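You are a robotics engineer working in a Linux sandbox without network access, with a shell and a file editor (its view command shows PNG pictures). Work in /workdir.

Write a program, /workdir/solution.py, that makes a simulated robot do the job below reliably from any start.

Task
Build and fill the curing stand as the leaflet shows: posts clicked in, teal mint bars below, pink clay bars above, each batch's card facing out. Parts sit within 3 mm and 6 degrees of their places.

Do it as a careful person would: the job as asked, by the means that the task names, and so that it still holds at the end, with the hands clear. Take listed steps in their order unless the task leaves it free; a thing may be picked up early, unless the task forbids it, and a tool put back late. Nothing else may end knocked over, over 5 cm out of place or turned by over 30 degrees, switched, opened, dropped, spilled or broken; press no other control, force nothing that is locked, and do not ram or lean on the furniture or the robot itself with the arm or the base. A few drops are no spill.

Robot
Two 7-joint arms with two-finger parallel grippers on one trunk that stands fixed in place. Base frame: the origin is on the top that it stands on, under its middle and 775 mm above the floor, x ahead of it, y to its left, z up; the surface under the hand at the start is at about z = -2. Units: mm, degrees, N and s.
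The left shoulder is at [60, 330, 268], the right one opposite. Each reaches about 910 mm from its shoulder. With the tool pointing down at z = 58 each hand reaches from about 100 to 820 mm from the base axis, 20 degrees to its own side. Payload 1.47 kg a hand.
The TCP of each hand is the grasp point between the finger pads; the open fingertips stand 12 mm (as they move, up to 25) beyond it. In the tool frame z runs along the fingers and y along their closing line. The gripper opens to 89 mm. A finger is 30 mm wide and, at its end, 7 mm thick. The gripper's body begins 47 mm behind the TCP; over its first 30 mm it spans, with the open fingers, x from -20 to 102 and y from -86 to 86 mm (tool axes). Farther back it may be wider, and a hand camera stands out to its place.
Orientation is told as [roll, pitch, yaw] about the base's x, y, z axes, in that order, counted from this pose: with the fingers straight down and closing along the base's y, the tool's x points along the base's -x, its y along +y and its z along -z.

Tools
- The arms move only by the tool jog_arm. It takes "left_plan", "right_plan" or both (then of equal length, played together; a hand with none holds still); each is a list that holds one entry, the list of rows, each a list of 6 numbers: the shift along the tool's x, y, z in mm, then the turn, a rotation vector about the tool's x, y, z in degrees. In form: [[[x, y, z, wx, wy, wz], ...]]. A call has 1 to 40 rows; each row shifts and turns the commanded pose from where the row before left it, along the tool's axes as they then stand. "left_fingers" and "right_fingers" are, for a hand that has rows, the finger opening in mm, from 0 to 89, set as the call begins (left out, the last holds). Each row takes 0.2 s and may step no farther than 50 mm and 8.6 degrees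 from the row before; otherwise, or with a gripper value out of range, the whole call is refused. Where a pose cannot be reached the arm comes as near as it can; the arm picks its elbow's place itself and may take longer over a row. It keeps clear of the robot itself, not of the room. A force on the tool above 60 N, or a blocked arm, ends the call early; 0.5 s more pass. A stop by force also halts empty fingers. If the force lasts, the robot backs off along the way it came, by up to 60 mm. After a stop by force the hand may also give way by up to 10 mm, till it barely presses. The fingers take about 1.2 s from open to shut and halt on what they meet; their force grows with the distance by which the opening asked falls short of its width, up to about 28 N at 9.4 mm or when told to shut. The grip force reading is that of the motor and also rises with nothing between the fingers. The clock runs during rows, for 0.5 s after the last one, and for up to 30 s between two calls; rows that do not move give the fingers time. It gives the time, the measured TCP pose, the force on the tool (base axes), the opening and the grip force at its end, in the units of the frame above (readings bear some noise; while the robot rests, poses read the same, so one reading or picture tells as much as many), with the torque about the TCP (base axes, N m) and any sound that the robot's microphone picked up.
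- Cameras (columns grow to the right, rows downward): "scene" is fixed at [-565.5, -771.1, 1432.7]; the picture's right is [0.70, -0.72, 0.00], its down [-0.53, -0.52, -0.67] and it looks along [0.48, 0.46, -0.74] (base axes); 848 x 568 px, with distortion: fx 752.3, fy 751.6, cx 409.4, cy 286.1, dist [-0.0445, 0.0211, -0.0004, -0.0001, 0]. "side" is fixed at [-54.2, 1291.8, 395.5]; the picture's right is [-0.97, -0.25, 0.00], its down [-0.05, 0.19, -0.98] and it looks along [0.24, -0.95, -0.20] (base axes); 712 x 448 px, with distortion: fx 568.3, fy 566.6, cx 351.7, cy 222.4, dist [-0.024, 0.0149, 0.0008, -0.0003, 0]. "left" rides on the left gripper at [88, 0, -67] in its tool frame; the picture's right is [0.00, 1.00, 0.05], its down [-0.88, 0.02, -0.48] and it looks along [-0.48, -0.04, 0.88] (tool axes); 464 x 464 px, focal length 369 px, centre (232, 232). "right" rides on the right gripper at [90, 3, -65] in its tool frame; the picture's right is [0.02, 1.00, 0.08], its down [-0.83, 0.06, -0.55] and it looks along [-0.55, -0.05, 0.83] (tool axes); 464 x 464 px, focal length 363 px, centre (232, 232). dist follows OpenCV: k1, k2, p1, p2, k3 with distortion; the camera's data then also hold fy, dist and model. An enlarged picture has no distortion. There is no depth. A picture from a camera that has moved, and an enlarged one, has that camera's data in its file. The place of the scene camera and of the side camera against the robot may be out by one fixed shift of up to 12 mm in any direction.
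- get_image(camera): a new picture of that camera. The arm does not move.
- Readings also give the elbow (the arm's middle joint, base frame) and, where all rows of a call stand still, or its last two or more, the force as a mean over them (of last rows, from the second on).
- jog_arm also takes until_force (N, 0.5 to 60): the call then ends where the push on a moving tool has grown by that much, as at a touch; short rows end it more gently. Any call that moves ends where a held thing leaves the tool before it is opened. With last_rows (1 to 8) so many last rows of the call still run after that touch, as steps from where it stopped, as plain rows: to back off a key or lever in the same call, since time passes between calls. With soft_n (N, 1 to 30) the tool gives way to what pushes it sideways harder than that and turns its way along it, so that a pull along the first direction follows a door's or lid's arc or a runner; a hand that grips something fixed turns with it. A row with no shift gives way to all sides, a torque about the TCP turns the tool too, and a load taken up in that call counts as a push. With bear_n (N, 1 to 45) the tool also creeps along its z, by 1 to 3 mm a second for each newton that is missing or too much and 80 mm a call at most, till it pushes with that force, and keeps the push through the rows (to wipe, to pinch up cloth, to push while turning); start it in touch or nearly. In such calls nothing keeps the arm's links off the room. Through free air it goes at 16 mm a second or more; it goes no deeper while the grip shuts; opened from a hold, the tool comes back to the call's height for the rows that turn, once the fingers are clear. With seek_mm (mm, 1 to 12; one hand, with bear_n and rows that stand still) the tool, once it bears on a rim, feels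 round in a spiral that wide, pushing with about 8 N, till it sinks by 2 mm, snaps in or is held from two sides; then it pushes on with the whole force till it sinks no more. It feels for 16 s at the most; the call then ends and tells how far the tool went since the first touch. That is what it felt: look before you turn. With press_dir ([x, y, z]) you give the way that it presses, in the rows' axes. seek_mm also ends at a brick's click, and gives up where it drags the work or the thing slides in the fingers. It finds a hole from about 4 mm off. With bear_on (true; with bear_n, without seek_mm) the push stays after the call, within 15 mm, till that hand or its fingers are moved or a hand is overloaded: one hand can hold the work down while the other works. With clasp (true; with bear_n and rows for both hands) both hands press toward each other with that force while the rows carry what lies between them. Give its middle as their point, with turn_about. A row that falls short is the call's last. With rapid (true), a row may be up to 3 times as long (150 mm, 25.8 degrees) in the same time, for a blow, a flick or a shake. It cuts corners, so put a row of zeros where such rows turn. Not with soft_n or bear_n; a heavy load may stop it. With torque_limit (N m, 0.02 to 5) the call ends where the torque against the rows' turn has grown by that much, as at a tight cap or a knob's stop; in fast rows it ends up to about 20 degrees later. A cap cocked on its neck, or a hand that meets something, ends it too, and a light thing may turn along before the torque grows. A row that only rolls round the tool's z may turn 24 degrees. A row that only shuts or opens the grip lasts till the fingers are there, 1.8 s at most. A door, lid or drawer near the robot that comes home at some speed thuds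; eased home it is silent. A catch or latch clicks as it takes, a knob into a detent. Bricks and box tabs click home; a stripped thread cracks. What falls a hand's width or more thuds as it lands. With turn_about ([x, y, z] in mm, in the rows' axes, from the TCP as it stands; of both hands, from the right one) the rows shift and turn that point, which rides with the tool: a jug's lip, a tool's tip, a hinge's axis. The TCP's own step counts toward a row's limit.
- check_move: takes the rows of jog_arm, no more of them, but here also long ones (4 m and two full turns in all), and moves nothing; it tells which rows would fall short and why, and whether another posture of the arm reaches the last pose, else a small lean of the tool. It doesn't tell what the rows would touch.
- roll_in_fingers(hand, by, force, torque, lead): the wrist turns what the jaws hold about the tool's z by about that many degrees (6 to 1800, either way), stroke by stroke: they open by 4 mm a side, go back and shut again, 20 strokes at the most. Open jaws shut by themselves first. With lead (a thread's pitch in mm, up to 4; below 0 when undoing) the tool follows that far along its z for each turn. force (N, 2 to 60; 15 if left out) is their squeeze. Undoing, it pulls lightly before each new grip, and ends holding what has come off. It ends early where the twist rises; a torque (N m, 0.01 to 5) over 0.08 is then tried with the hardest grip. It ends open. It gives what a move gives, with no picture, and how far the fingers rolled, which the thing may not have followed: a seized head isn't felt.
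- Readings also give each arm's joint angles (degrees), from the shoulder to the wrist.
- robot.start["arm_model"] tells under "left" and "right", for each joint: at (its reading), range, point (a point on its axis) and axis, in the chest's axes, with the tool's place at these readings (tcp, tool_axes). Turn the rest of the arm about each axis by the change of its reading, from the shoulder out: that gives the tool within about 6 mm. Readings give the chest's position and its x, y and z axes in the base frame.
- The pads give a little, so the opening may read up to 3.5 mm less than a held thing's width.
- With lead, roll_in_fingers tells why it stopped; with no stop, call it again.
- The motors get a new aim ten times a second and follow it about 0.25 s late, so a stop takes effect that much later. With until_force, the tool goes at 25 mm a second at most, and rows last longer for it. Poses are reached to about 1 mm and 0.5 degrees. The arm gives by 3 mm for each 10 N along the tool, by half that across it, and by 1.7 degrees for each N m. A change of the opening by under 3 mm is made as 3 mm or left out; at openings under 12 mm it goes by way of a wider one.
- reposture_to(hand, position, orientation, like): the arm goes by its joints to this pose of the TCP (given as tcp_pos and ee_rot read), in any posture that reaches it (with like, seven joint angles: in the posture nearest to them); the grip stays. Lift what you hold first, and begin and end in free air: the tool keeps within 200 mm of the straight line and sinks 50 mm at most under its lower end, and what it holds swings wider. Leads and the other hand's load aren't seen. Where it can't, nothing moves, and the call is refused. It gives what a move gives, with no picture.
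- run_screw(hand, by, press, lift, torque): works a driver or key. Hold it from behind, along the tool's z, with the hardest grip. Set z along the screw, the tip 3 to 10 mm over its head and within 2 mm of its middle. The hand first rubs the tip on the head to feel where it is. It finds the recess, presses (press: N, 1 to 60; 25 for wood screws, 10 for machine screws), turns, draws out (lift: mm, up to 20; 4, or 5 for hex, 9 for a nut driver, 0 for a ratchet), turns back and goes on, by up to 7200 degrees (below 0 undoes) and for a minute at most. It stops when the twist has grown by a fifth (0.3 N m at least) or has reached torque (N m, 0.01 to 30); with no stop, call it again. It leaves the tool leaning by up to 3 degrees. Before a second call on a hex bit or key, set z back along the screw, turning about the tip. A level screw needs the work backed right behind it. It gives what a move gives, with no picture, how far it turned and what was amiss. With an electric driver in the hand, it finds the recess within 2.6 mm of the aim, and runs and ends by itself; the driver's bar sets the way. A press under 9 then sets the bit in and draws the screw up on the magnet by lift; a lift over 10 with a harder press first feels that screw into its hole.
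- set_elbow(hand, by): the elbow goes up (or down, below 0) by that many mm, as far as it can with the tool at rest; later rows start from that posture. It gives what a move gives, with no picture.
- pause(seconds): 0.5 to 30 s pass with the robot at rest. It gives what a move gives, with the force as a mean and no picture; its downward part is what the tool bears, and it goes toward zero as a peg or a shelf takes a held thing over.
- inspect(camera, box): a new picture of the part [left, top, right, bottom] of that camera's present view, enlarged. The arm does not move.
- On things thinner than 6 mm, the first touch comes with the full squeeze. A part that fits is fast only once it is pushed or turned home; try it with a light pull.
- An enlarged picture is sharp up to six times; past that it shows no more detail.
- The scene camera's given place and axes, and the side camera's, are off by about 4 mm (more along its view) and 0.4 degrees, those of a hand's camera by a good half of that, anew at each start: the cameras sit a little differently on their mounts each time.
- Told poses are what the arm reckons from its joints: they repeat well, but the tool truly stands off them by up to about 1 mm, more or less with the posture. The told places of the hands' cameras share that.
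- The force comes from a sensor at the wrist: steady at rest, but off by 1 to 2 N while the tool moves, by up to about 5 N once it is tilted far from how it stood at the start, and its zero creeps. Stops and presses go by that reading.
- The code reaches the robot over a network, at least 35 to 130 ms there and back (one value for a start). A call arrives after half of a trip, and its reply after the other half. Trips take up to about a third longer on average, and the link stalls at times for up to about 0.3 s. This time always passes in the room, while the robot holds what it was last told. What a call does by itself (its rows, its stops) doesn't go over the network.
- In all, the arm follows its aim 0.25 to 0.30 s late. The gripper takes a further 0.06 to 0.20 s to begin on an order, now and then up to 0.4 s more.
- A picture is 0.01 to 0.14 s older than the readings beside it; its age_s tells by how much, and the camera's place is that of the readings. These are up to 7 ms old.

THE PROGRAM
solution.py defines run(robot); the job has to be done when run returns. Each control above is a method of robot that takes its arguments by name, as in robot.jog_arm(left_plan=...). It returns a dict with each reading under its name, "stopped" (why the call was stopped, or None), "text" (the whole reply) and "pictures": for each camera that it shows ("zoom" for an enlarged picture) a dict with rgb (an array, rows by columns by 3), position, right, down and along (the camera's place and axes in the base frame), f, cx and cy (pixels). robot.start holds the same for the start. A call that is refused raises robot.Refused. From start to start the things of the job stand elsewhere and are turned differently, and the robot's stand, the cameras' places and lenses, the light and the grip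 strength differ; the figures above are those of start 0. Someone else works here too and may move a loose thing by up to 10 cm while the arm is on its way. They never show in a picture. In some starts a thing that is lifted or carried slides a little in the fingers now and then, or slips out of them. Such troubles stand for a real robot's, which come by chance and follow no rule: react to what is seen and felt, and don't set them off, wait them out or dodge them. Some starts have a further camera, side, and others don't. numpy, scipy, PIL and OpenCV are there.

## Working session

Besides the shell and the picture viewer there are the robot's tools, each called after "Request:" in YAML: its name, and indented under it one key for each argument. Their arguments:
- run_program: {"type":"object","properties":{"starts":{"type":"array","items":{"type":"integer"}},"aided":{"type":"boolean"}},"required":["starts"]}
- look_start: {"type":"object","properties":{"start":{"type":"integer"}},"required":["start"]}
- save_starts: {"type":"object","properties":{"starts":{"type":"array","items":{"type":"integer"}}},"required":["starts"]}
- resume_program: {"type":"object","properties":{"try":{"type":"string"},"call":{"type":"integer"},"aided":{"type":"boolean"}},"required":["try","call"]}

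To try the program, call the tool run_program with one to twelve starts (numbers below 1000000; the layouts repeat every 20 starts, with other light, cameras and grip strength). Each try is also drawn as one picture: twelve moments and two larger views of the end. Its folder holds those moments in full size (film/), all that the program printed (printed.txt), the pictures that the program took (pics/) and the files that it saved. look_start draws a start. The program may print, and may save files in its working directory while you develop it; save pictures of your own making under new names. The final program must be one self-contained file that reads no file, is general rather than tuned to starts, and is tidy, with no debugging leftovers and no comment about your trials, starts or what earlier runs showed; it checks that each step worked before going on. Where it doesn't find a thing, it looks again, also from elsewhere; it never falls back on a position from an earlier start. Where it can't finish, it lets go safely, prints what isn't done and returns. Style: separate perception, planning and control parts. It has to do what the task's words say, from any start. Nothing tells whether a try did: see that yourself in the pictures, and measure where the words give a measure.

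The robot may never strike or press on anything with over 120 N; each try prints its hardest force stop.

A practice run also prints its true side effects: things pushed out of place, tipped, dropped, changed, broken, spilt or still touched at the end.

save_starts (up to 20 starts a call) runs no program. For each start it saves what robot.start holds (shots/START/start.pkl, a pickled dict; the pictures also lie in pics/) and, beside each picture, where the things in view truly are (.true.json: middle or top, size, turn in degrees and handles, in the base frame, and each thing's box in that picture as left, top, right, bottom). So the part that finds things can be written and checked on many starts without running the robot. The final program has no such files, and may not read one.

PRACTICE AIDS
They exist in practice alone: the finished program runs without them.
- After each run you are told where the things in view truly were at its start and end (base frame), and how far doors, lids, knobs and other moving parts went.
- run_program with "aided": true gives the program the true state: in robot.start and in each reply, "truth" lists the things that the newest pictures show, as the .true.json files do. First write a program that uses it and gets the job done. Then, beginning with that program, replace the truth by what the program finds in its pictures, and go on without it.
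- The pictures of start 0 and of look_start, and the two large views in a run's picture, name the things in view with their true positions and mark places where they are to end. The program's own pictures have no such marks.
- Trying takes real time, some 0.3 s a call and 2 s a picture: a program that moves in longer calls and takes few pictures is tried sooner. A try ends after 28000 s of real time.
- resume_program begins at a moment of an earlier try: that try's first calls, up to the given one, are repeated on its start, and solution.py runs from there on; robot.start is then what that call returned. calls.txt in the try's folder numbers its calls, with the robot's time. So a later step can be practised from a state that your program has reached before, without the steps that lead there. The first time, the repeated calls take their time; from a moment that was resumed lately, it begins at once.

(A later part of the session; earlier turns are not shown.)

```bash
cd /workdir && cat src/60_arm.py src/62_pilot.py src/64_fitting.py
```

```text
# ======================================================================================
# Control: arms and cameras
# ======================================================================================

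class Trouble(Exception):
    """A step did not work out; the job looks again and goes on."""


class Slip(Exception):
    """A held thing has left the fingers."""


class Rig:
    """The robot and its latest readings."""

    def __init__(self, robot):
        self.robot = robot
        self.readings, self.clicked = dict(robot.start), False
        self.arms = [Arm(self, hand) for hand in HANDS]

    def call(self, control, **arguments):
        reply = getattr(self.robot, control)(**arguments)
        self.readings.update(reply)
        self.clicked |= any(line.startswith("heard") and ("snap" in line or "click" in line)
                            for line in reply["text"].splitlines())
        return reply

    def arm(self, hand):
        return self.arms[HANDS.index(hand)]

    def other(self, arm):
        return self.arms[1 - self.arms.index(arm)]

    def balls(self, looking=None):
        """Balls that cover the robot, but for the hand that looks."""
        bodies = [arm.chain.body(arm.joints)[:len(ARM_BALLS) if arm is looking else None] for arm in self.arms]
        return np.concatenate(bodies + [MAST_BALLS])


class Arm:
    """One arm with its gripper and camera."""
    STILL = [0.0] * 6

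    def __init__(self, rig, hand):
        self.rig, self.hand = rig, hand
        start = rig.robot.start
        self.chain = Chain(start["arm_model"][hand], np.array(start["chest position"]))
        picture = rig.robot.get_image(camera=hand)["pictures"][hand]
        self.mount = Mount(inverse(self.pose) @ camera_pose(picture))
        self.focal, self.centre = picture["f"], np.array([picture["cx"], picture["cy"]])
        self.picture_size = np.array(picture["rgb"].shape[1::-1])
        self.aim, self.load, self.least_opening = self.pose, [], 0.0
        self.shunned = []

    def reading(self, name):
        return np.array(self.rig.readings[f"{self.hand}_{name}"], float)

    @property
    def pose(self):
        pose = shift(*self.reading("tcp_pos"))
        pose[:3, :3] = Rotation.from_euler("xyz", self.reading("ee_rot"), degrees=True).as_matrix()
        return pose @ TOOL_DOWN

    @property
    def joints(self):
        return self.reading("joint angles")

    @property
    def opening(self):
        return float(self.reading("width"))

    @property
    def force(self):
        return self.reading("force")

    @property
    def shape(self):
        return gripper_shape(self.opening) + self.load

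    def call(self, control, **arguments):
        """Gives the robot an order for this arm, and notices if its load is gone afterwards."""
        reply = self.rig.call(control, **arguments)
        if self.load and ("left the tool" in (reply["stopped"] or "") or self.opening < self.least_opening):
            self.aim, self.load = self.pose, []
            raise Slip
        return reply

    def jog(self, rows, opening=None, **options):
        """Plays the rows, in several calls if need be, and returns the last reply."""
        if opening is not None:
            options[f"{self.hand}_fingers"] = float(np.clip(opening, 0, FULL_OPENING))
        for first in range(0, len(rows), 40):
            options[f"{self.hand}_plan"] = [np.array(rows[first:first + 40], float).tolist()]
            reply = self.call("jog_arm", **options)
            if reply["stopped"]:
                break
        start = self.aim
        for row in rows:
            self.aim = self.aim @ nudge(row)
        if reply["stopped"]:
            way = origin(self.aim) - origin(start)
            self.aim = blend(start, self.aim, (origin(self.pose) - origin(start)) @ way / (way @ way + 1e-6))
        if "bear_n" in options or "soft_n" in options or not self.is_at(self.aim, 1.5 if reply["stopped"] else 6.0):
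            self.aim = self.pose
        return reply

    def is_at(self, pose, within):
        return abs(step_between(pose, self.pose)).max() < within

    def rows_through(self, poses, stride=25.0, swing=7.0):
        """Rows from the commanded pose through the given ones, none longer than stride and swing."""
        rows = []
        for start, end in zip([self.aim] + poses, poses):
            step = step_between(start, end)
            count = 1 + int(max(np.linalg.norm(step[:3]) / stride, np.linalg.norm(step[3:]) / swing))
            marks = [blend(start, end, share) for share in np.linspace(0, 1, count + 1)]
            rows += [step_between(a, b) for a, b in zip(marks, marks[1:])]
        return rows

    def slide(self, pose, opening=None, stride=25.0, swing=7.0, rest=0, **options):
        """Moves straight to a pose and stands still for some rows."""
        return self.jog(self.rows_through([pose], stride, swing) + [self.STILL] * rest, opening, **options)

    def back_off(self, distance, gently):
        """Rises away from a grip, slowly over the first part of the way."""
        rows = self.rows_through([backed_off(self.aim, gently)], 7)
        return self.jog(rows + self.rows_through([backed_off(self.aim, distance - gently)]) + [self.STILL])

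    def trim(self, pose, points, within):
        """Shifts sideways until the points that ride on the tool are where the pose puts them."""
        for _ in range(6):
            error = (apply(self.pose, points) - apply(pose, points)).mean(0) * [1, 1, 0]
            if np.linalg.norm(error) < within:
                break
            aim = shift(*-0.5 * error) @ self.aim
            self.jog(self.rows_through([raised(aim, 1.5), aim]))

    def set_fingers(self, opening):
        return self.jog([self.STILL] * 2, opening)

    def reposture(self, joints):
        """Goes to a posture by the joints. Returns the reply, or None if the robot declines."""
        pose = self.chain.tool(joints)[0]
        angles = Rotation.from_matrix((pose @ TOOL_DOWN)[:3, :3]).as_euler("xyz", degrees=True)
        try:
            reply = self.call("reposture_to", hand=self.hand, position=origin(pose).tolist(),
                              orientation=angles.tolist(), like=joints.tolist())
        except self.rig.robot.Refused:
            return None
        self.aim = pose if not reply["stopped"] and self.is_at(pose, 6.0) else self.pose
        return reply

    def follow(self, poses):
        """Leads the tool through the poses if the robot says that it can, and tells whether it arrived."""
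        rows = self.rows_through(list(poses))[:40]
        if "fall short" not in self.rig.robot.check_move(**{f"{self.hand}_plan": [np.array(rows).tolist()]})["text"]:
            self.jog(rows)
        return self.is_at(poses[-1], 4.0)

    def picture(self, points=None):
        """A picture from the hand, enlarged around the given points if there are any."""
        if points is None:
            return self.rig.robot.get_image(camera=self.hand)["pictures"][self.hand]
        local = apply(inverse(self.pose @ self.mount.pose), points)
        pixels = local[:, :2] / np.maximum(local[:, 2:], 10) * self.focal + self.centre
        low, high = np.clip([pixels.min(0), pixels.max(0)], 0, self.picture_size)
        half = np.clip((high - low).max() / 2, self.picture_size.min() / 11, self.picture_size.min() / 2)
        middle = np.clip((low + high) / 2, half, self.picture_size - half)
        box = [int(edge) for edge in np.r_[middle - half, middle + half]]
        return self.rig.robot.inspect(camera=self.hand, box=box)["pictures"]["zoom"]

    def view(self, points=None):
        return View(self.picture(points), self.rig.balls(self), self.mount, self.opening)

    def fingertip_views(self):
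        """Enlarged pictures of each fingertip at two openings, each with the fingers that it shows."""
        pairs = []
        for opening in (30.0, FULL_OPENING):
            self.set_fingers(opening)
            for side in (1, -1):
                tip = [0, side * (opening / 2 + 3), fingertip_depth(opening) - 8]
                view = View(self.picture(apply(self.pose, tip + 20 * BALL_POINTS)), [], self.mount)
                pairs.append((view, Thing("fingers", Fingertips(self.opening), "", view.tool)))
        return pairs


class Pilot:
    """Moves one arm at a time through free space, with the other one parked."""

    def __init__(self, rig):
        self.rig = rig
        self.scene = self.planner = None

    def adopt(self, scene):
        arms = self.rig.arms
        self.scene = scene
        self.planner = Planner(scene, {arm.hand: arm.chain for arm in arms}, {arm.hand: arm.shunned for arm in arms})

    def space(self, arm):
        other = self.rig.other(arm)
        obstacles = self.scene.obstacles() if self.scene else UNSEEN_ROOM
        return Space(arm.chain, obstacles, other.chain.body(other.joints), arm.load, arm.shunned)

    def travel(self, arm, posture):
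        """Takes the arm to a posture. One that it cannot get to is shunned from then on."""
        for _ in range(2):
            there = abs(posture - arm.joints).max() < 1
            route = [] if there else self.space(arm).route(arm.joints, posture, arm.shape)
            halt = posture if route is None else next((joints for joints in route if not self.swing(arm, joints)), None)
            if halt is None:
                return
            arm.shunned.append(halt)
        raise Trouble(f"the {arm.hand} arm found no free way")

    def swing(self, arm, joints, halvings=2):
        """Turns all joints evenly and tells whether that worked. A way that bows far or is declined is gone in parts."""
        tools = arm.chain.tool(even_turn(arm.joints, joints))
        path = tools[:, :3, 3]
        chord = np.linspace(path[0], path[-1], len(path))
        if np.linalg.norm(path - chord, axis=1).max() < 170 and path[:, 2].min() > chord[:, 2].min() - 35:
            reply = arm.reposture(joints)
            if reply is not None:
                return not reply["stopped"]
            if not halvings:
                return arm.follow(tools[1:])
            halvings -= 1
        return all(self.swing(arm, part, halvings) for part in ((arm.joints + joints) / 2, joints))

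    def park(self, arm):
        self.travel(arm, self.planner.parked[arm.hand])

    def face(self, arm, target, distance, angles):
        """Turns the hand's camera on a target from one of several directions, each a heading and a slant."""
        space, sight, options = self.space(arm), unit([0, -0.15, 1]), []
        along = arm.mount.pose[:3, :3] @ sight
        for yaw, lean in angles:
            pose = tool_pose([0, 0, 0], yaw, heading([along[2], -along[0]]) - lean)
            pose = shift(*target - apply(pose @ arm.mount.pose, distance * sight)) @ pose
            if space.obstacles.gaps(pose, arm.shape)[0] > 15:
                posture, cost = space.posture([pose], arm.joints)
                options += [(cost + abs(lean - angles[0][1]) / 10, posture)] if posture is not None else []
        for _, posture in sorted(options, key=lambda option: option[0])[:3]:
            with suppress(Trouble):
                self.travel(arm, posture)
                arm.set_fingers(FULL_OPENING)
                return True
        return False


UNSEEN_ROOM = Obstacles([Box.spanning(np.eye(4), (-1500, -1500, -40), (1500, 1500, 180))])
FROM_ABOVE = list(itertools.product(range(0, 360, 45), (0, 22)))


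class Lookout:
    """Takes the pictures from which the scene is known."""
    SURVEY_SPOTS = np.array([(170, -270, 0), (170, 20, 0), (380, 200, 0), (480, 40, 0), (450, -250, 0)], float)

    def __init__(self, pilot):
        self.pilot, self.rig = pilot, pilot.rig
        self.sides = dict(zip(self.rig.arms, (-1, 1)))
        self.not_found = {}

    def get_to_know(self):
        """Finds and measures the base, corrects the cameras on it and surveys the table."""
        base, views, fingertips = self.find_base()
        self.pilot.adopt(Scene(base))
        wide, close = views + self.survey_views(), []
        for turned in (0, 35, -35):
            for arm in self.rig.arms:
                self.study_base(arm, turned, wide, close)
            measured = calibrate(calibrate(base, wide, fingertips, (10, 6, 3)), wide + close, fingertips, (3, 1.5, 1))
            if all(support(measured, [view for view in close if view.mount is arm.mount]) > 0.6 for arm in self.rig.arms):
                scene = Scene(measured)
                scene.survey(wide)
                self.pilot.adopt(scene)
                return scene
            for arm in self.rig.arms:
                arm.mount.correction = np.eye(4)
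        raise Trouble("the base could not be measured")

    def find_base(self):
        views, fingertips = [], []
        for ahead, aside, yaw in ((400, 130, 25), (330, 300, 0), (480, 200, 45)):
            for arm, side in self.sides.items():
                if self.pilot.face(arm, np.array([ahead, -side * aside, 0]), 600, [(side * yaw, 16)]):
                    views.append(arm.view())
            fingertips = fingertips or [pair for arm in self.rig.arms for pair in arm.fingertip_views()]
            base = find_base(views)
            if base:
                return calibrate(base, views, fingertips, (10, 6, 3, 1.5)), views, fingertips
        raise Trouble("the base is not in sight")

    def study_base(self, arm, turned, wide, close):
        """Adds views of the whole base and of both of its ends from several sides."""
        ground = self.pilot.scene.ground
        self.pilot.park(self.rig.other(arm))
        for around, lean in ((20, 25), (90, 30), (160, 0), (90, -20)):
            yaw = heading(ground[:3, 1]) + self.sides[arm] * around + turned
            if self.pilot.face(arm, apply(ground, 20 * EZ), 410, [(yaw + extra, lean) for extra in (0, 20, -20)]):
                wide.append(arm.view())
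                close += [arm.view(apply(ground, [end, 0, 20]) + 60 * BALL_POINTS) for end in (-150, 150)]

    def survey_views(self, scatter=0.0):
        views = []
        for arm, side in self.sides.items():
            self.pilot.park(self.rig.other(arm))
            for spot in self.SURVEY_SPOTS * [side, 1, 1]:
                target = apply(self.pilot.scene.ground, spot + CHANCE.uniform(-scatter, scatter, 3) * [1, 1, 0])
                if self.pilot.face(arm, target, 520, FROM_ABOVE):
                    views.append(arm.view())
        return views

    def views_around(self, point):
        """Views of a place from up to four sides."""
        views, first = [], CHANCE.uniform(0, 90)
        for arm in sorted(self.rig.arms, key=lambda arm: abs(np.linalg.norm((point - arm.chain.shoulder)[:2]) - 380)):
            for yaw in first + np.arange(0, 360, 90) if len(views) < 3 else []:
                self.pilot.park(self.rig.other(arm))
                if self.pilot.face(arm, point, 430, [(yaw, 20), (yaw + 180, -20), (yaw + 30, 12)]):
                    views.append(arm.view())
        return views

    def look_around(self, point):
        scene = self.pilot.scene
        point = np.r_[point[:2], scene.floor + 40]
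        self.update(self.views_around(point), point)

    def find_missing(self):
        """Looks where something was last seen, and then all over the table from new places."""
        scene = self.pilot.scene
        if scene.last_seen is not None:
            self.look_around(scene.last_seen)
        if scene.missing():
            self.update(self.survey_views(scatter=70), None)
        self.not_found = scene.missing()

    def update(self, views, around):
        scene = self.pilot.scene
        for thing in list(scene.things):
            if around is None or np.linalg.norm((thing.position - around)[:2]) < 200:
                scene.confirm(thing, views)
        for tumbled in (False, True) if views else ():
            scene.find_missing(views, around, tumbled)


# ======================================================================================
# Control: putting a held part into its seat
# ======================================================================================

def height_over(arm, tool):
    return origin(arm.pose)[2] - origin(tool)[2]


def touch_down(arm, tool, depth, foot, within):
    """Lowers the held part until it meets something, and tells how far that is above its seat."""
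    above = raised(tool, depth + 6)
    if not arm.slide(above, stride=5, until_force=5)["stopped"]:
        arm.trim(above, foot, within)
        arm.slide(raised(arm.aim, -depth - 11), stride=1.5, until_force=4)
    return height_over(arm, tool)


def set_down(arm, thing, held, tool, depth):
    return touch_down(arm, tool, depth, [origin(held)], 0.9) < 3.5


def seat_post(arm, post, held, tool, depth):
    """Sticks the post into its socket, where it may still have to be pressed home."""
    foot = apply(held, [-Post.LENGTH * post.shape.scale * EZ])
    if depth - 5 < touch_down(arm, tool, depth, foot, 0.8) < depth + 5:
        arm.jog([arm.STILL] * 3, bear_n=8, seek_mm=4, press_dir=(-arm.pose[2, :3]).tolist())
    return height_over(arm, tool) < depth - 6


def seat_shelf(arm, shelf, held, tool, depth):
    height = touch_down(arm, tool, depth, [origin(held)], 0.6)
    if 2 < height < depth - 4:
        arm.slide(raised(arm.aim, -height - 3), stride=1.5, until_force=10, soft_n=3)
    return height_over(arm, tool) < 4


def seat_card(arm, card, held, tool, depth):
    """Dips one corner into the slot, slides it to the slot's end, and swings the rest in."""
    goal = tool @ held
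    end = np.sign(held[0, 0])
    corner = shift(x=-end * Card.WIDTH / 2 * card.shape.scale[0])

    def pose(sunk, inward, tilt, aside):
        return goal @ shift(end * inward, aside, depth - sunk) @ corner @ turn(y=-end * tilt) @ inverse(held @ corner)

    for aside in (0.0, 0.9, -0.9, 1.8, -1.8):
        arm.slide(pose(-4, 3, 6, aside), stride=5, swing=2, until_force=4)
        arm.trim(pose(-4, 3, 6, aside), [origin(held @ corner)], 0.4)
        drift = arm.aim @ inverse(pose(-4, 3, 6, aside))
        if not arm.slide(drift @ pose(4, 3, 6, aside), stride=1.5, until_force=3)["stopped"]:
            arm.jog(arm.rows_through([drift @ pose(4, -1.2, 6, aside), drift @ pose(4.5, -1.2, 0, aside)], 1.5, 1.5))
            arm.slide(drift @ pose(depth + 4, 0, 0, aside), stride=1.5, until_force=5)
            return height_over(arm, tool) < 3.5
    return False


SEATING = {Bar: set_down, Post: seat_post, Shelf: seat_shelf, Card: seat_card}
```

```bash
cd /workdir && cat src/70_job.py dev/tail_log.py dev/lib.py dev/sum.py dev/ed.py dev/t_plan.py
```

```text
# ======================================================================================
# Control: the job
# ======================================================================================

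STEPS = ("mint bar", "mint card", "post", "upper shelf", "clay bar", "clay card")
CHECKED_STEPS = ("post", "clay card")
STEADY = np.array([0.8, 0.3, 0.8, 0.3, 0.8, 0.3])
SLID = np.array([8.0, 0.3, 8.0, 0.3, 15.0, 0.3])
FAR_SLIDES = [(x, 0, z, 0, pitch, 0) for x, z, pitch in itertools.product((-16, 0, 16), (0, 12), (-50, -25, 0, 25, 50))]
ARM_ERROR = np.array([0.8, 0.8, 0.1, 0.02, 0.02, 0.15])


class Transfer:
    """Takes one thing with one arm and sets it down."""

    def __init__(self, pilot, picking):
        self.pilot, self.scene, self.planner = pilot, pilot.scene, pilot.planner
        self.arm = pilot.rig.arm(picking.hand)
        self.picking, self.thing, self.width = picking, picking.thing, picking.width
        self.held = inverse(picking.reach.tool) @ self.thing.pose

    def carry_out(self, needed):
        """If the thing does not go into a seat, it is set on a free spot, or back where it was."""
        arm, thing = self.arm, self.thing
        try:
            self.take(needed)
            former = Seat(thing.name, thing.pose, depth=self.picking.seats[0].depth)
            for seats in (self.picking.seats, self.planner.free_seats(thing), [former]):
                pose = self.put(seats)
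                if pose is not None:
                    break
            self.leave(self.put_down_here() if pose is None else pose)
        except Slip:
            self.scene.last_seen = origin(arm.pose)
            arm.slide(raised(arm.aim, 40), stride=10)
            raise Trouble(f"the {thing.name} slipped out of the fingers") from None

    def take(self, needed):
        """Looks at the thing, whose edges must have the needed support, and at its neighbours, and lifts it."""
        arm, thing, scene = self.arm, self.thing, self.scene
        opening = min(self.width + 2 * handling(thing).taking, FULL_OPENING)
        self.pilot.park(self.pilot.rig.other(arm))
        self.pilot.travel(arm, self.picking.reach.posture)
        arm.set_fingers(opening)
        view = arm.view()
        for other in [other for other in scene.things if np.linalg.norm(other.position - thing.position) < 110]:
            if other not in scene.seated:
                scene.confirm(other, [view], needed if other is thing else needed - 0.25)
        if thing not in scene.things:
            raise Trouble(f"the {thing.name} is not where it was")
        tool = thing.pose @ inverse(self.held)
        if not np.isfinite(self.planner.tightness([tool], opening, scene.obstacles(thing), 0.0)[0]):
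            raise Trouble(f"there is no room for that grip on the {thing.name}")
        if arm.slide(tool, stride=5, until_force=6)["stopped"] or not arm.is_at(tool, 3.5) or not self.grip():
            arm.set_fingers(opening)
            arm.slide(backed_off(tool, HOVER), stride=15)
            arm.shunned.append(self.picking.reach.posture)
            scene.lose(thing)
            raise Trouble(f"the fingers did not get hold of the {thing.name}")
        scene.take(thing)
        self.hold(inverse(nudge(step_between(tool, arm.pose) * [1, 0, 1, 0, 1, 0])) @ self.held)
        arm.back_off(HOVER, gently=20)

    def grip(self):
        self.arm.set_fingers(0)
        return max(self.width - 5, 0.6) < self.arm.opening < self.width + 3

    def hold(self, held):
        self.held = held
        self.arm.load, self.arm.least_opening = self.thing.at(held).boxes, max(self.width - 6, 0.6)

    def check_hold(self, view):
        """Sees how the thing sits in the fingers, and tells whether that is about as before."""
        pads = view.tool @ shift(z=fingertip_depth(self.width) - 10)
        thing, screens = self.thing.at(view.tool @ self.held), self.scene.screens()
        rating, fitted = best_fit(thing, [view], screens, (STEADY, SLID), pads)
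        for step in FAR_SLIDES if rating < 0.5 else ():
            slid = thing.at(pads @ nudge(step) @ inverse(pads) @ thing.pose)
            other = fit(slid, [view], SLID, pads, (10.0, 5.0, 3.0, 1.5), screens)
            other_rating = support(other, [view], screens) - 0.15
            if other_rating > max(rating, 0.4):
                rating, fitted = other_rating, other
        change = step_between(self.held, inverse(view.tool) @ fitted.pose)
        self.hold(inverse(view.tool) @ fitted.pose)
        return abs(change).max() < 6

    def put(self, seats):
        """Brings the thing into one of the seats and gives its pose there, or None if it does not go in."""
        arm, thing = self.arm, self.thing
        for _ in range(4):
            placing = self.planner.placing(arm.hand, thing, self.held, self.width, seats)
            if placing is None:
                break
            seat, goal = placing.seat, placing.goal
            if not self.carry(placing.reach):
                seats = [other for other in seats if other is not seat] or seats
                continue
            view = arm.view()
            if self.check_hold(view):
                if seat.rack:
                    screens = self.scene.screens(seat.rack) + thing.at(view.tool @ self.held).screens
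                    seen = fit(seat.rack, [view], ARM_ERROR, shift(*origin(goal)), (2.5, 1.5), screens)
                    goal = seen.pose @ inverse(seat.rack.pose) @ goal
                seating = SEATING[type(thing.shape)] if seat.depth else set_down
                if seating(arm, thing, self.held, goal @ inverse(self.held), seat.depth):
                    return placing.goal
            arm.back_off(HOVER - height_over(arm, placing.reach.tool), gently=20)
        return None

    def carry(self, reach):
        """Brings the thing over its place and tells whether that worked."""
        over = backed_off(reach.tool, LOOK)
        with suppress(Trouble):
            self.pilot.travel(self.arm, reach.posture)
            self.arm.slide(over, stride=14, rest=1)
        return self.arm.is_at(over, 4.0)

    def put_down_here(self):
        """Lowers the thing onto whatever is under it and gives its pose there."""
        arm = self.arm
        arm.slide(raised(arm.aim, self.scene.floor - origin(arm.pose)[2]), stride=5, until_force=4)
        return arm.pose @ self.held

    def leave(self, pose):
        arm, thing = self.arm, self.thing
        arm.load, thing.pose = [], pose
        arm.set_fingers(self.width + 2 * handling(thing).leaving)
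        self.scene.things.append(thing)
        arm.back_off(HOVER, gently=28)
        self.scene.confirm(thing, [arm.view()])


class Job:
    """Works through the leaflet's steps."""
    MOST_TROUBLES = 12

    def __init__(self, robot):
        self.rig = Rig(robot)
        self.pilot = Pilot(self.rig)
        self.lookout = Lookout(self.pilot)
        self.scene, self.busy_hand = None, HANDS[1]

    def left_to_do(self):
        seated = [thing.name for thing in self.scene.seated] if self.scene else []
        return {name: PARTS[name][2] - seated.count(name) for name in STEPS if seated.count(name) < PARTS[name][2]}

    def work(self):
        self.scene = self.lookout.get_to_know()
        troubles, fewest = 0, np.inf
        while self.left_to_do() and troubles < self.MOST_TROUBLES:
            try:
                self.step(troubles)
            except Trouble as trouble:
                print(f"Looking again: {trouble}.")
            left = sum(self.left_to_do().values())
            troubles, fewest = (0, left) if left < fewest else (troubles + 1, fewest)

    def step(self, troubles):
        """Moves one thing. After troubles, the choices vary and a poorer sight of a thing will do."""
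        scene, name = self.scene, next(iter(self.left_to_do()))
        if scene.missing() and (scene.missing() != self.lookout.not_found or troubles):
            self.lookout.find_missing()
        self.tick_off(name)
        loose, seats = self.open_work(name)
        if name == next(iter(self.left_to_do()), None):
            if not loose:
                raise Trouble(f"a {name} is nowhere to be seen")
            picking = self.pilot.planner.next_transfer(loose, seats, self.busy_hand, whim=max(troubles - 1, 0))
            if not picking:
                scene.lose(loose[0])
                raise Trouble(f"there is no way to take the {name}")
            self.busy_hand, self.rig.clicked = picking.hand, False
            Transfer(self.pilot, picking).carry_out(needed=max(0.6 - 0.08 * troubles, 0.3))
            self.tick_off(name)
        if name in CHECKED_STEPS and name not in self.left_to_do():
            self.lookout.look_around(scene.base.position)

    def open_work(self, name):
        """The loose parts of that name, and their empty seats."""
        scene = self.scene
        seats = [seat for seat in seats_for(name, scene)
                 if not any(thing.name == name and seat.misfit(thing) < 3 for thing in scene.seated)]
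        return [thing for thing in scene.named(name) if thing not in scene.seated], seats

    def tick_off(self, name):
        """Notes the parts that are seen in their seats; a post must also have clicked."""
        for thing, seat in itertools.product(*self.open_work(name)):
            if seat.misfit(thing) < 1:
                if isinstance(thing.shape, Post):
                    self.press_home(thing)
                self.scene.seated.append(thing)

    def press_home(self, post):
        """Presses on the post's pin with the shut fingertips until it clicks or goes no deeper."""
        rig = self.rig
        if not rig.clicked:
            plan = self.pilot.planner.pressing(post, self.busy_hand, heading(-rig.arm(self.busy_hand).pose[:3, 0]))
            if plan is None:
                raise Trouble("there is no way to press on the post")
            self.busy_hand, reach = plan
            arm = rig.arm(self.busy_hand)
            self.pilot.park(rig.other(arm))
            self.pilot.travel(arm, reach.posture)
            arm.slide(raised(reach.tool, 8), opening=0, stride=12, rest=1)
            for force in (18, 45):
                if not rig.clicked:
                    arm.slide(raised(reach.tool, -20), stride=1.5, until_force=force)
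                    height = height_over(arm, reach.tool)
                    arm.slide(raised(reach.tool, LOOK if rig.clicked or force > 18 else 4))
            if not rig.clicked and not -8 < height < 3:
                self.scene.lose(post)
                raise Trouble("the post did not click in")
        rig.clicked = False


def run(robot):
    job = Job(robot)
    try:
        job.work()
    except Trouble as trouble:
        print(f"Stopping: {trouble}.")
    for arm in job.rig.arms if job.pilot.planner else []:
        with suppress(Trouble):
            job.pilot.park(arm)
    left = ", ".join(f"{count} x {name}" for name, count in job.left_to_do().items())
    print(f"Not done: {left}." if left else "The stand is built and filled.")


import pickle, time, traceback, types, zlib, base64, sys as _sys
np.set_printoptions(precision=1, suppress=True, linewidth=200)
_run = run
_S = {'n': 0, 'truth': [], 'calls': 0, 'log': [], 't': 0}
_m = types.ModuleType('sol'); _m.__dict__.update(globals()); _sys.modules['sol'] = _m
for _c in list(globals().values()):
    if isinstance(_c, type) and _c.__module__ == __name__: _c.__module__ = 'sol'
View.__getstate__ = lambda v: {k: x for k, x in v.__dict__.items() if k not in ('clear', 'smooth', 'colours')}
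RESUME = None
def _overlay(v, things, screens=()):
    im = v.rgb.copy()
    for t in things:
        m = Matches(v, t, 1.5, screens)
        for q, a in zip(m.pixels, m.agreement()): cv2.circle(im, tuple((q*8).round().astype(int)), 8, (255,255,0) if a > .5 else (255,0,255), -1, cv2.LINE_AA, 3)
    return im
def run(robot):
    g = globals(); t0 = time.time()
    state = pickle.loads(zlib.decompress(base64.b64decode(RESUME))) if RESUME else None
    if state:
        for k, v in state['start'].items(): robot.start.setdefault(k, v)
        _S['calls'] = state['call']
    for n in ('get_image', 'inspect', 'jog_arm', 'reposture_to', 'pause', 'check_move', 'set_elbow'):
        def w(f, n=n):
            def h(**k):
                try: r = f(**k)
                except robot.Refused as e:
                    _S['log'].append((_S['calls'], n, k, str(e)))
                    print('   REFUSED', n, _S['calls'], str(e)[:200]); raise
                _S['calls'] += 1
                _S['log'].append((_S['calls'], n, k, {a: b for a, b in r.items() if a != 'pictures'}))
                if 'truth' in r and n in ('get_image', 'inspect'): _S['truth'] = r['truth']
                if 'time' in r: _S['t'] = r['time']
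                hd = [l for l in r['text'].split('\n') if l.startswith('heard')]
                if hd or (r.get('stopped') and 'as much as was asked' not in r['stopped']): print('   !!', n, _S['calls'], '' if 'as much as' in str(r.get('stopped')) else r.get('stopped'), hd)
                if 'seek_mm' in k: print('   seek', [l for l in r['text'].split('\n') if not l.startswith(('left', 'right', 'time', 'chest'))])
                return r
            return h
        setattr(robot, n, w(getattr(robot, n)))
    bf = g['best_fit']
    def best_fit(thing, views, screens, *a):
        r, f = bf(thing, views, screens, *a); who = _sys._getframe(1).f_code.co_name
        if who not in ('search', '<listcomp>', '<genexpr>'):
            who2 = _sys._getframe(2).f_code.co_name; e = ''
            tt = [x for x in _S['truth'] if thing.name.replace(' bar', ' soap') in x['name'] and 'centre' in x]
            if tt and len(views) == 1 and thing.name != 'post':
                c = apply(f.pose, np.array({'upper shelf': [0,-8,10.5], 'post': [0,0,-40.5]}.get(f.name, [0,0,21*('card' in f.name)]))*f.shape.scale)
                x = min(tt, key=lambda x: np.linalg.norm(c-x['centre'])); e = 'err %s tilt %s' % (c-x['centre'], x['tilt'])
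            _S['n'] += 1
            print('   fit%d' % _S['n'], who2, thing.name, len(views), '%.2f' % r, step_between(thing.pose, f.pose), e)
            if len(views) == 1 and who2 != 'update':
                cv2.imwrite('f%03d.jpg' % _S['n'], _overlay(views[0], [f], screens)[:, :, ::-1])
                pickle.dump((views, thing, screens, a), open('f%03d.pkl' % _S['n'], 'wb'))
        return r, f
    g['best_fit'] = best_fit
    ft = g['fit']
    def fit(thing, views, spread, *a, **k):
        f = ft(thing, views, spread, *a, **k)
        if spread is ARM_ERROR: print('   rack', step_between(thing.pose, f.pose), '%.2f' % support(f, views, a[-1]))
        return f
    g['fit'] = fit
    def wrapm(cls, n, before=None, after=None):
        f = getattr(cls, n)
        def h(self, *a, **k):
            if before: before(self, *a, **k)
            r = f(self, *a, **k)
            if after: after(self, r, *a, **k)
            return r
        setattr(cls, n, h)
    wrapm(Transfer, 'take', lambda s, *a, **k: print('TAKE', s.thing.name, s.arm.hand, s.thing.position.round(), 'w%.0f slant %.0f cost %.1f' % (s.width, slant(s.picking.reach.tool), s.picking.cost), 'call', _S['calls'], 't', _S['t'], 'real %.0f' % (time.time()-t0)))
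    def snap(job, *a, **k):
        pickle.dump(dict(scene=job.scene, busy=job.busy_hand, call=_S['calls'], mounts=[a.mount.correction for a in job.rig.arms], joints=[a.joints for a in job.rig.arms],
                         start={k: v for k, v in robot.start.items() if k in ('arm_model', 'chest position')}), open('state%04d.pkl' % _S['calls'], 'wb'))
    wrapm(Job, 'step', snap)
    def sl(s, r, pose, *a, **k):
        if 'until_force' in k and r['stopped']: print('   touch', _sys._getframe(2).f_code.co_name, 'rest', (origin(s.pose)-origin(pose)), 'F', s.force, 'w', s.opening)
        elif not s.is_at(pose, 2.5) and 'bear_n' not in k: print('   OFF', _sys._getframe(2).f_code.co_name, _S['calls'], step_between(pose, s.pose), s.joints, s.force)
    wrapm(Arm, 'slide', None, sl)
    def rt(s, r, start, goal, shape):
        if r is None or len(r) > 3:
            _S['n'] += 1; print('   ROUTE r%03d' % _S['n'], r and len(r), start, goal); pickle.dump((s, start, goal, shape), open('r%03d.pkl' % _S['n'], 'wb'))
    wrapm(Space, 'route', None, rt)
    wrapm(Trouble, '__init__', lambda s, *a: print('   TROUBLE', _S['calls'], *a))
    for k, f in list(SEATING.items()):
        def h(arm, thing, held, tool, depth, *a, f=f):
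            r = f(arm, thing, held, tool, depth, *a); print('   seat', r, step_between(tool, arm.pose), 'F', arm.force); return r
        SEATING[k] = h
    def fb(s, views, around=None, tumbled=False):
        if not tumbled and _S.get('sv'):
            _S['n'] += 1; print('  saved s%03d' % _S['n']); pickle.dump((s, views, around), open('s%03d.pkl' % _S['n'], 'wb'))
        elif not tumbled: pickle.dump((s, views, around), open('survey.pkl', 'wb'))
        _S['sv'] = 1
    wrapm(Scene, 'find_missing', fb, lambda s, r, views, around=None, tumbled=False: print('  searched', len(views), around, tumbled, 'missing', s.missing()))
    wrapm(Lookout, 'get_to_know', None, lambda s, sc: print('SCENE', sc.scale.round(3).tolist(), sc.base.position, [step_between(np.eye(4), a.mount.correction) for a in s.rig.arms], len(sc.clutter), 'real %.0f' % (time.time()-t0)))
    if state:
        def known(s):
            for arm, c in zip(s.rig.arms, state['mounts']): arm.mount.correction = c
            _S['sv'] = 1; s.pilot.adopt(state['scene']); return state['scene']
        Lookout.get_to_know = known
    try: g.get('experiment', _run)(robot)
    except Exception: traceback.print_exc(file=_sys.stdout)
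    pickle.dump(_S['log'], open('log.pkl', 'wb'))
    print('END t', _S['t'], 'real %.0f' % (time.time()-t0), 'cpu %.0f' % time.process_time())
    print(' ' * 3000)
import glob,pickle,sys,os,time
_skip=os.environ.get('SKIP','')
for _f in sorted(glob.glob('/workdir/src/*.py')):
    exec(compile(open(_f).read(),_f,'exec'))
np.set_printoptions(precision=2,suppress=True,linewidth=170)
def load_data(path):
    D=pickle.load(open(path,'rb')); mounts={}; V=[]
    for tag,hand,d in D['views']:
        v=View.__new__(View); v.__dict__.update(d); v.mount=mounts.setdefault(hand,Mount(d['mount'])) if hand else Mount(); v.tag=tag; v.hand=hand; V.append(v)
    D['views']=V; D['mounts']=mounts; D['start']=int(path.split('start')[1].split('/')[0]); return D
def data_paths():
    d={}
    for p in sorted(glob.glob('/workdir/runs/*/data.pkl')): d[int(p.split('start')[1].split('/')[0])]=p
    return dict(sorted(d.items()))
def sheet(ims,cols,name='v/a.png',sc=1.0):
    h,w=ims[0].shape[:2]; ims=[cv2.resize(i if i.ndim==3 else np.dstack([i]*3),(int(w*sc),int(h*sc)),interpolation=cv2.INTER_AREA if sc<1 else cv2.INTER_CUBIC) for i in ims]
    while len(ims)%cols: ims.append(ims[0]*0)
    cv2.imwrite('/workdir/'+name,np.vstack([np.hstack(ims[i:i+cols]) for i in range(0,len(ims),cols)])[:,:,::-1])
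def load_cal(s):
    D=load_data(data_paths()[s]); pose,scale,corr=pickle.load(open('/workdir/dev/cal.pkl','rb'))[s]
    for h in corr: D['mounts'][h].correction=corr[h]
    D['base']=Thing('base',Base(scale),'wood',pose); return D
def overlay(v,things,sc=1.0,boxes=()):
    im=cv2.resize(v.rgb,None,fx=sc,fy=sc,interpolation=cv2.INTER_CUBIC)
    for t in things:
        m=Matches(v,t,1.5)
        for q,a in zip((m.pixels+.5)*sc-.5,m.agreement()): cv2.circle(im,tuple((q*8).round().astype(int)),8,(255,255,0) if a>.5 else (255,0,255),-1,cv2.LINE_AA,3)
    for b in boxes:
        c=(v.project(b.corners())+.5)*sc-.5
        if abs(c).max()>5000: continue
        for i in range(8):
            for k in (1,2,4):
                if not i&k: cv2.line(im,tuple((c[i]*8).astype(int)),tuple((c[i|k]*8).astype(int)),(0,160,255),1,cv2.LINE_AA,3)
    return im
import types as _types
_m=_types.ModuleType('sol'); _m.__dict__.update(globals()); sys.modules['sol']=_m
def load(p): return pickle.load(open(p if p.startswith('/') else glob.glob('/workdir/runs/'+p)[0],'rb'))
_st=pickle.load(open('/workdir/shots/0/start.pkl','rb')); CHAINS={h:Chain(_st['arm_model'][h],np.array(_st['chest position'])) for h in HANDS}
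import sys,re,glob
for d in sorted((x for a in sys.argv[1:] for x in glob.glob('/workdir/runs/%s*'%a)),key=lambda x:(x.split('_')[0],int(x.split('start')[1]))):
    print('==',d.split('/')[-1]); take=''; last=[]
    for l in open(d+'/printed.txt'):
        l=re.sub(r' +',' ',l.rstrip()).replace('-0.','0.') if False else re.sub(r' +',' ',l.rstrip())
        if not l.strip(): continue
        show=True
        if l.startswith('TAKE'): take=l; show=False
        elif l.startswith(' fit'):
            m=re.match(r' fit\d+ (\w+) ([a-z ]+) (\d+) (-?[\d.]+) \[(.*?)\](?: err \[(.*?)\] tilt (\d+))?',l); r=float(m[4]); st=[abs(float(x)) for x in m[5].split()]
            e=max([abs(float(x)) for x in m[6].split()]) if m[6] else 0
            show=r<.55 or max(st[:5])>5 or e>2.2 or (m[1]=='leave' and m[7] and int(m[7])>3)
        elif l.startswith(' rack'): show=max(abs(float(x)) for x in l[l.index('[')+1:l.index(']')].split())>1.4
        elif l.startswith(' touch'): show='take' in l
        elif l.startswith(' seat'): show='False' in l or abs(float(l[l.index('[')+1:].split()[2]))>3
        elif l.startswith(' !!'): show="['heard: snap']" not in l
        elif l.startswith(' searched'): show='missing {}' not in l
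        elif l.startswith((' saved','SCENE','Looking again')): show=False
        if show:
            if take and not l.startswith(('END','The st')): print(take[:take.index(' t ')]); take=''
            print(l[:200])
def sub(p,*pairs):
    p='/workdir/src/'+p; s=open(p).read()
    for a,b in zip(pairs[::2],pairs[1::2]):
        assert a in s,(p,a); s=s.replace(a,b)
    open(p,'w').write(s)
def between(p,a,b,new):
    p='/workdir/src/'+p; s=open(p).read(); i=s.index(a); j=s.index(b,i) if b else len(s); open(p,'w').write(s[:i]+new+s[j:])
exec(open('/workdir/dev/lib.py').read())
chains=CHAINS
for s in (sys.argv[1:] if sys.argv[1:] else map(str,data_paths())):
    if s.isdigit():
        s=int(s); pose,scale,_=pickle.load(open('/workdir/dev/cal.pkl','rb'))[s]; S=Scene(Thing('base',Base(scale),'wood',pose))
        S.table,S.wall,S.fixtures,S.clutter,S.things=pickle.load(open('/workdir/dev/scene%d.pkl'%s,'rb'))
    else: S=load(s)['scene']
    P=Planner(S,chains,{h:[] for h in HANDS}); hand='left'; msg=''; t=time.time(); J=dict(P.parked)
    def go(h,q,shape,ld=()):
        global msg
        o=HANDS[1-HANDS.index(h)]; t1=time.time()
        r=Space(chains[h],S.obstacles(),chains[o].body(J[o]),ld).route(J[h],q,shape+list(ld))
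        if r is None: msg+=' NOROUTE(%s %s>%s)'%(h,J[h].round(),q.round())
        elif len(r)>3 or time.time()-t1>1.5: msg+=' R%d/%.0fs'%(len(r),time.time()-t1)
        J[h]=q
    for name in ("mint bar","mint card","post","upper shelf","clay bar","clay card"):
        seats=[x for x in seats_for(name,S) if not any(x.misfit(y)<3 for y in S.seated if y.name==name)]; loose=[x for x in S.named(name) if x not in S.seated]; msg+=' |'; n=0
        while loose and n<12:
            n+=1; p=P.next_transfer(loose,seats,hand,0); goals=p and p.seats
            if p and goals is not seats: msg+=' via'
            if not p: msg+=' FAIL%s'%loose[0].position.round(); loose.pop(0).pose=seats.pop(0).pose; continue
            hand=p.hand; o=HANDS[1-HANDS.index(hand)]
            if J[o] is not P.parked[o]: go(o,P.parked[o],gripper_shape(80))
            go(hand,p.reach.posture,gripper_shape(80)); held=inverse(p.reach.tool)@p.thing.pose
            q=P.placing(hand,p.thing,held,p.width,goals); S.take(p.thing)
            go(hand,q.reach.posture,gripper_shape(p.width),p.thing.at(held).boxes); p.thing.pose=q.goal; S.things.append(p.thing)
            msg+=' %s%d'%(hand[0],p.width)+(':%d>%d'%(round(slant(p.reach.tool)),round(slant(q.reach.tool))) if slant(p.reach.tool)>5 or slant(q.reach.tool)>5 else '')+('(%.0f)'%p.cost if p.cost>5 else '')
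            if goals is seats: loose.remove(p.thing); seats.remove(q.seat)
    print(s,msg,'%.0fs'%(time.time()-t),flush=True)
```

```bash
cd /workdir && for s in 016_start7 016_start13 015_start0; do echo == $s; grep -A22 "TAKE mint card\|TAKE clay card" runs/$s/printed.txt | cut -c1-170 | awk '/^TAKE/{p=($0 ~ /card/)} p' ; done
```

```text
== 016_start7
TAKE mint card left [507. 472.   1.] w2 slant 1 cost 3.5 call 209 t 343.5 real 445
   fit27 take mint card 1 0.90 [ 0.1  1.3  0.7  0.9  0.  -0.3] err [-0.3 -0.7  1.4] tilt 0
   fit28 put mint card 1 0.79 [-0.9  0.1  0.1  0.3 -0.   0.1] err [-0.4  1.   0.6] tilt 0
   rack [-0.5 -0.3 -0.1 -0.  -0.   0. ] 0.88
   touch seat_card rest [ 0.4 -0.4  6.1] F [ 0.6 -0.2 -0.3] w 2.2
   touch seat_card rest [-0.2 -0.4  9.2] F [0.3 0.2 0.5] w 2.2
   seat False [ -0.5  -0.6 -11.2   0.   -0.7  -0.1] F [0.3 0.2 0.5]
   fit29 put mint card 1 0.79 [-0.2  0.   0.5  0.1 -0.1 -0. ] err [-0.8  1.   1.7] tilt 0
   rack [-0.5 -0.1 -0.1 -0.  -0.   0. ] 0.87
   touch seat_card rest [0.5 0.8 6.2] F [ 0.4  1.9 -1.1] w 2.2
   seat True [ 0.6  0.4 -2.2 -0.   0.2 -0.1] F [ 0.4  1.9 -1.1]
   fit30 leave mint card 1 0.78 [-0.1  0.   0.3 -3.7 -0.   0.1] err [-0.5 -0.2  0.7] tilt 4
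== 016_start13
TAKE mint card left [200. 271.  -0.] w2 slant 20 cost 16.6 call 190 t 309.0 real 416
   fit22 take mint card 1 0.90 [ 0.1  0.7 -0.   2.1  0.  -0.1] err [-0.2 -0.4  0.3] tilt 0
   REFUSED reposture_to 197 it found no way there; nothing moved
   fit23 put mint card 1 0.80 [0.2 0.1 0.2 0.  0.1 0.1] err [-0.6 -0.   0.7] tilt 0
   rack [ 0.  -0.7 -0.  -0.  -0.  -0.1] 0.88
   touch seat_card rest [ 0.3 -0.2  9.2] F [-0.8 -0.4  0.1] w 1.9
   touch seat_card rest [-0.1 -0.1  7.5] F [-0.5  0.   0. ] w 1.9
   touch seat_card rest [-0.9 -0.1  8.6] F [-0.3  0.  -0.3] w 1.9
   touch seat_card rest [ 0.  -0.1  8.7] F [-0.7  0.   0.2] w 1.9
   touch seat_card rest [1.1 1.8 9. ] F [-0.4  0.   0. ] w 1.9
   touch seat_card rest [ 1.1 -1.   7.3] F [-0.6  0.1  0.7] w 1.9
   seat False [  2.3  -0.7 -12.2  -0.1   1.   -0. ] F [-0.6  0.1  0.7]
   fit24 put mint card 1 0.80 [ 0.2 -0.   0.1 -0.1 -0.1  0.1] err [-0.6  0.3  0.3] tilt 0
   rack [-0.  -0.5  0.   0.  -0.  -0.1] 0.90
   touch seat_card rest [ 0.7 -0.6  5. ] F [-0.5  0.   0.4] w 1.9
   seat True [-0.6  0.1 -1.2  0.1  0.1 -0.1] F [-0.5  0.   0.4]
   fit25 leave mint card 1 0.81 [ 0.5 -0.5  0.   1.9 -0.   0.1] err [ 0.2 -0.2 -0.5] tilt 2
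TAKE clay card right [ 729. -291.    1.] w2 slant 1 cost 4.5 call 489 t 825.9 real 892
   fit91 take clay card 1 0.89 [-0.5  0.1  0.2  0.9  0.   0.2] err [-0.4 -0.8  1. ] tilt 0
   fit92 put clay card 1 0.76 [-0.2 -0.1  0.3 -0.1  0.1  0.1] err [-0.3  0.5  0.5] tilt 0
   rack [-0.4  0.4  0.   0.   0.  -0.1] 0.72
   touch seat_card rest [ 0.4 -0.   4.8] F [0.3 0.7 1.2] w 1.9
   seat True [-0.1  0.6 -0.8  0.1  0.2 -0.1] F [0.3 0.7 1.2]
   fit93 leave clay card 1 0.85 [-0.   1.5  0.3  0.2  0.   0.4] err [ 0.2 -0.3 -0.5] tilt 0
   fit94 update mint bar 1 0.59 [-2.2  1.3 -0.  -0.  -0.1 -5.1] err [-1.1  2.9  0.2] tilt 0
   fit95 update mint bar 1 0.76 [ 1.6 -0.6 -0.   0.  -0.  -0.2] err [-0.9  1.2 -0.7] tilt 0
   fit96 update mint bar 1 0.66 [ 0.6 -1.2  0.2  0.  -0.  -0.3] err [ 0.7  0.7 -0.3] tilt 0
   fit97 update mint bar 1 0.91 [-1.5  1.7  0.  -0.  -0.  -2.1] err [-0.7  0.8 -0.6] tilt 0
   fit98 update mint bar 2 0.75 [ 0.1 -0.5 -0.2 -0.1 -0.1  0.5] 
   fit99 update mint bar 1 0.63 [-1.1  5.4 -0.2 -0.   0.   4.2] err [ 3.3  5.  -0.7] tilt 0
   fit100 update mint card 2 0.66 [-1.9  1.2 -4.   1.6  1.3  2.5] 
   fit101 update post 1 0.86 [-0.3  0.4 -0.2 -0.   0.   0.7] 
   fit102 update post 1 0.58 [ 1.3 -1.6 -0.  -0.1  0.   2.4] 
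   fit103 update post 1 0.85 [ 1.5 -1.6 -0.6 -0.1  0.  -1.9] 
   fit104 update upper shelf 3 0.66 [ 0.5  0.9 -0.1  0.  -0.   0.2] 
   fit105 update clay bar 4 0.82 [ 0.9  0.1 -0.1  0.1  0.1  0.4] 
   fit106 update clay bar 4 0.71 [ 0.6  0.8  0.1  0.1 -0.   0.7] 
   fit107 update clay bar 4 0.77 [ 0.4  1.8 -0.4  0.   0.1  0.6] 
   fit108 update clay bar 4 0.85 [0.5 1.7 0.1 0.1 0.  0.8] 
   fit109 update clay bar 4 0.76 [ 0.2  0.7  0.1  0.1 -0.   0.7] 
== 015_start0
```

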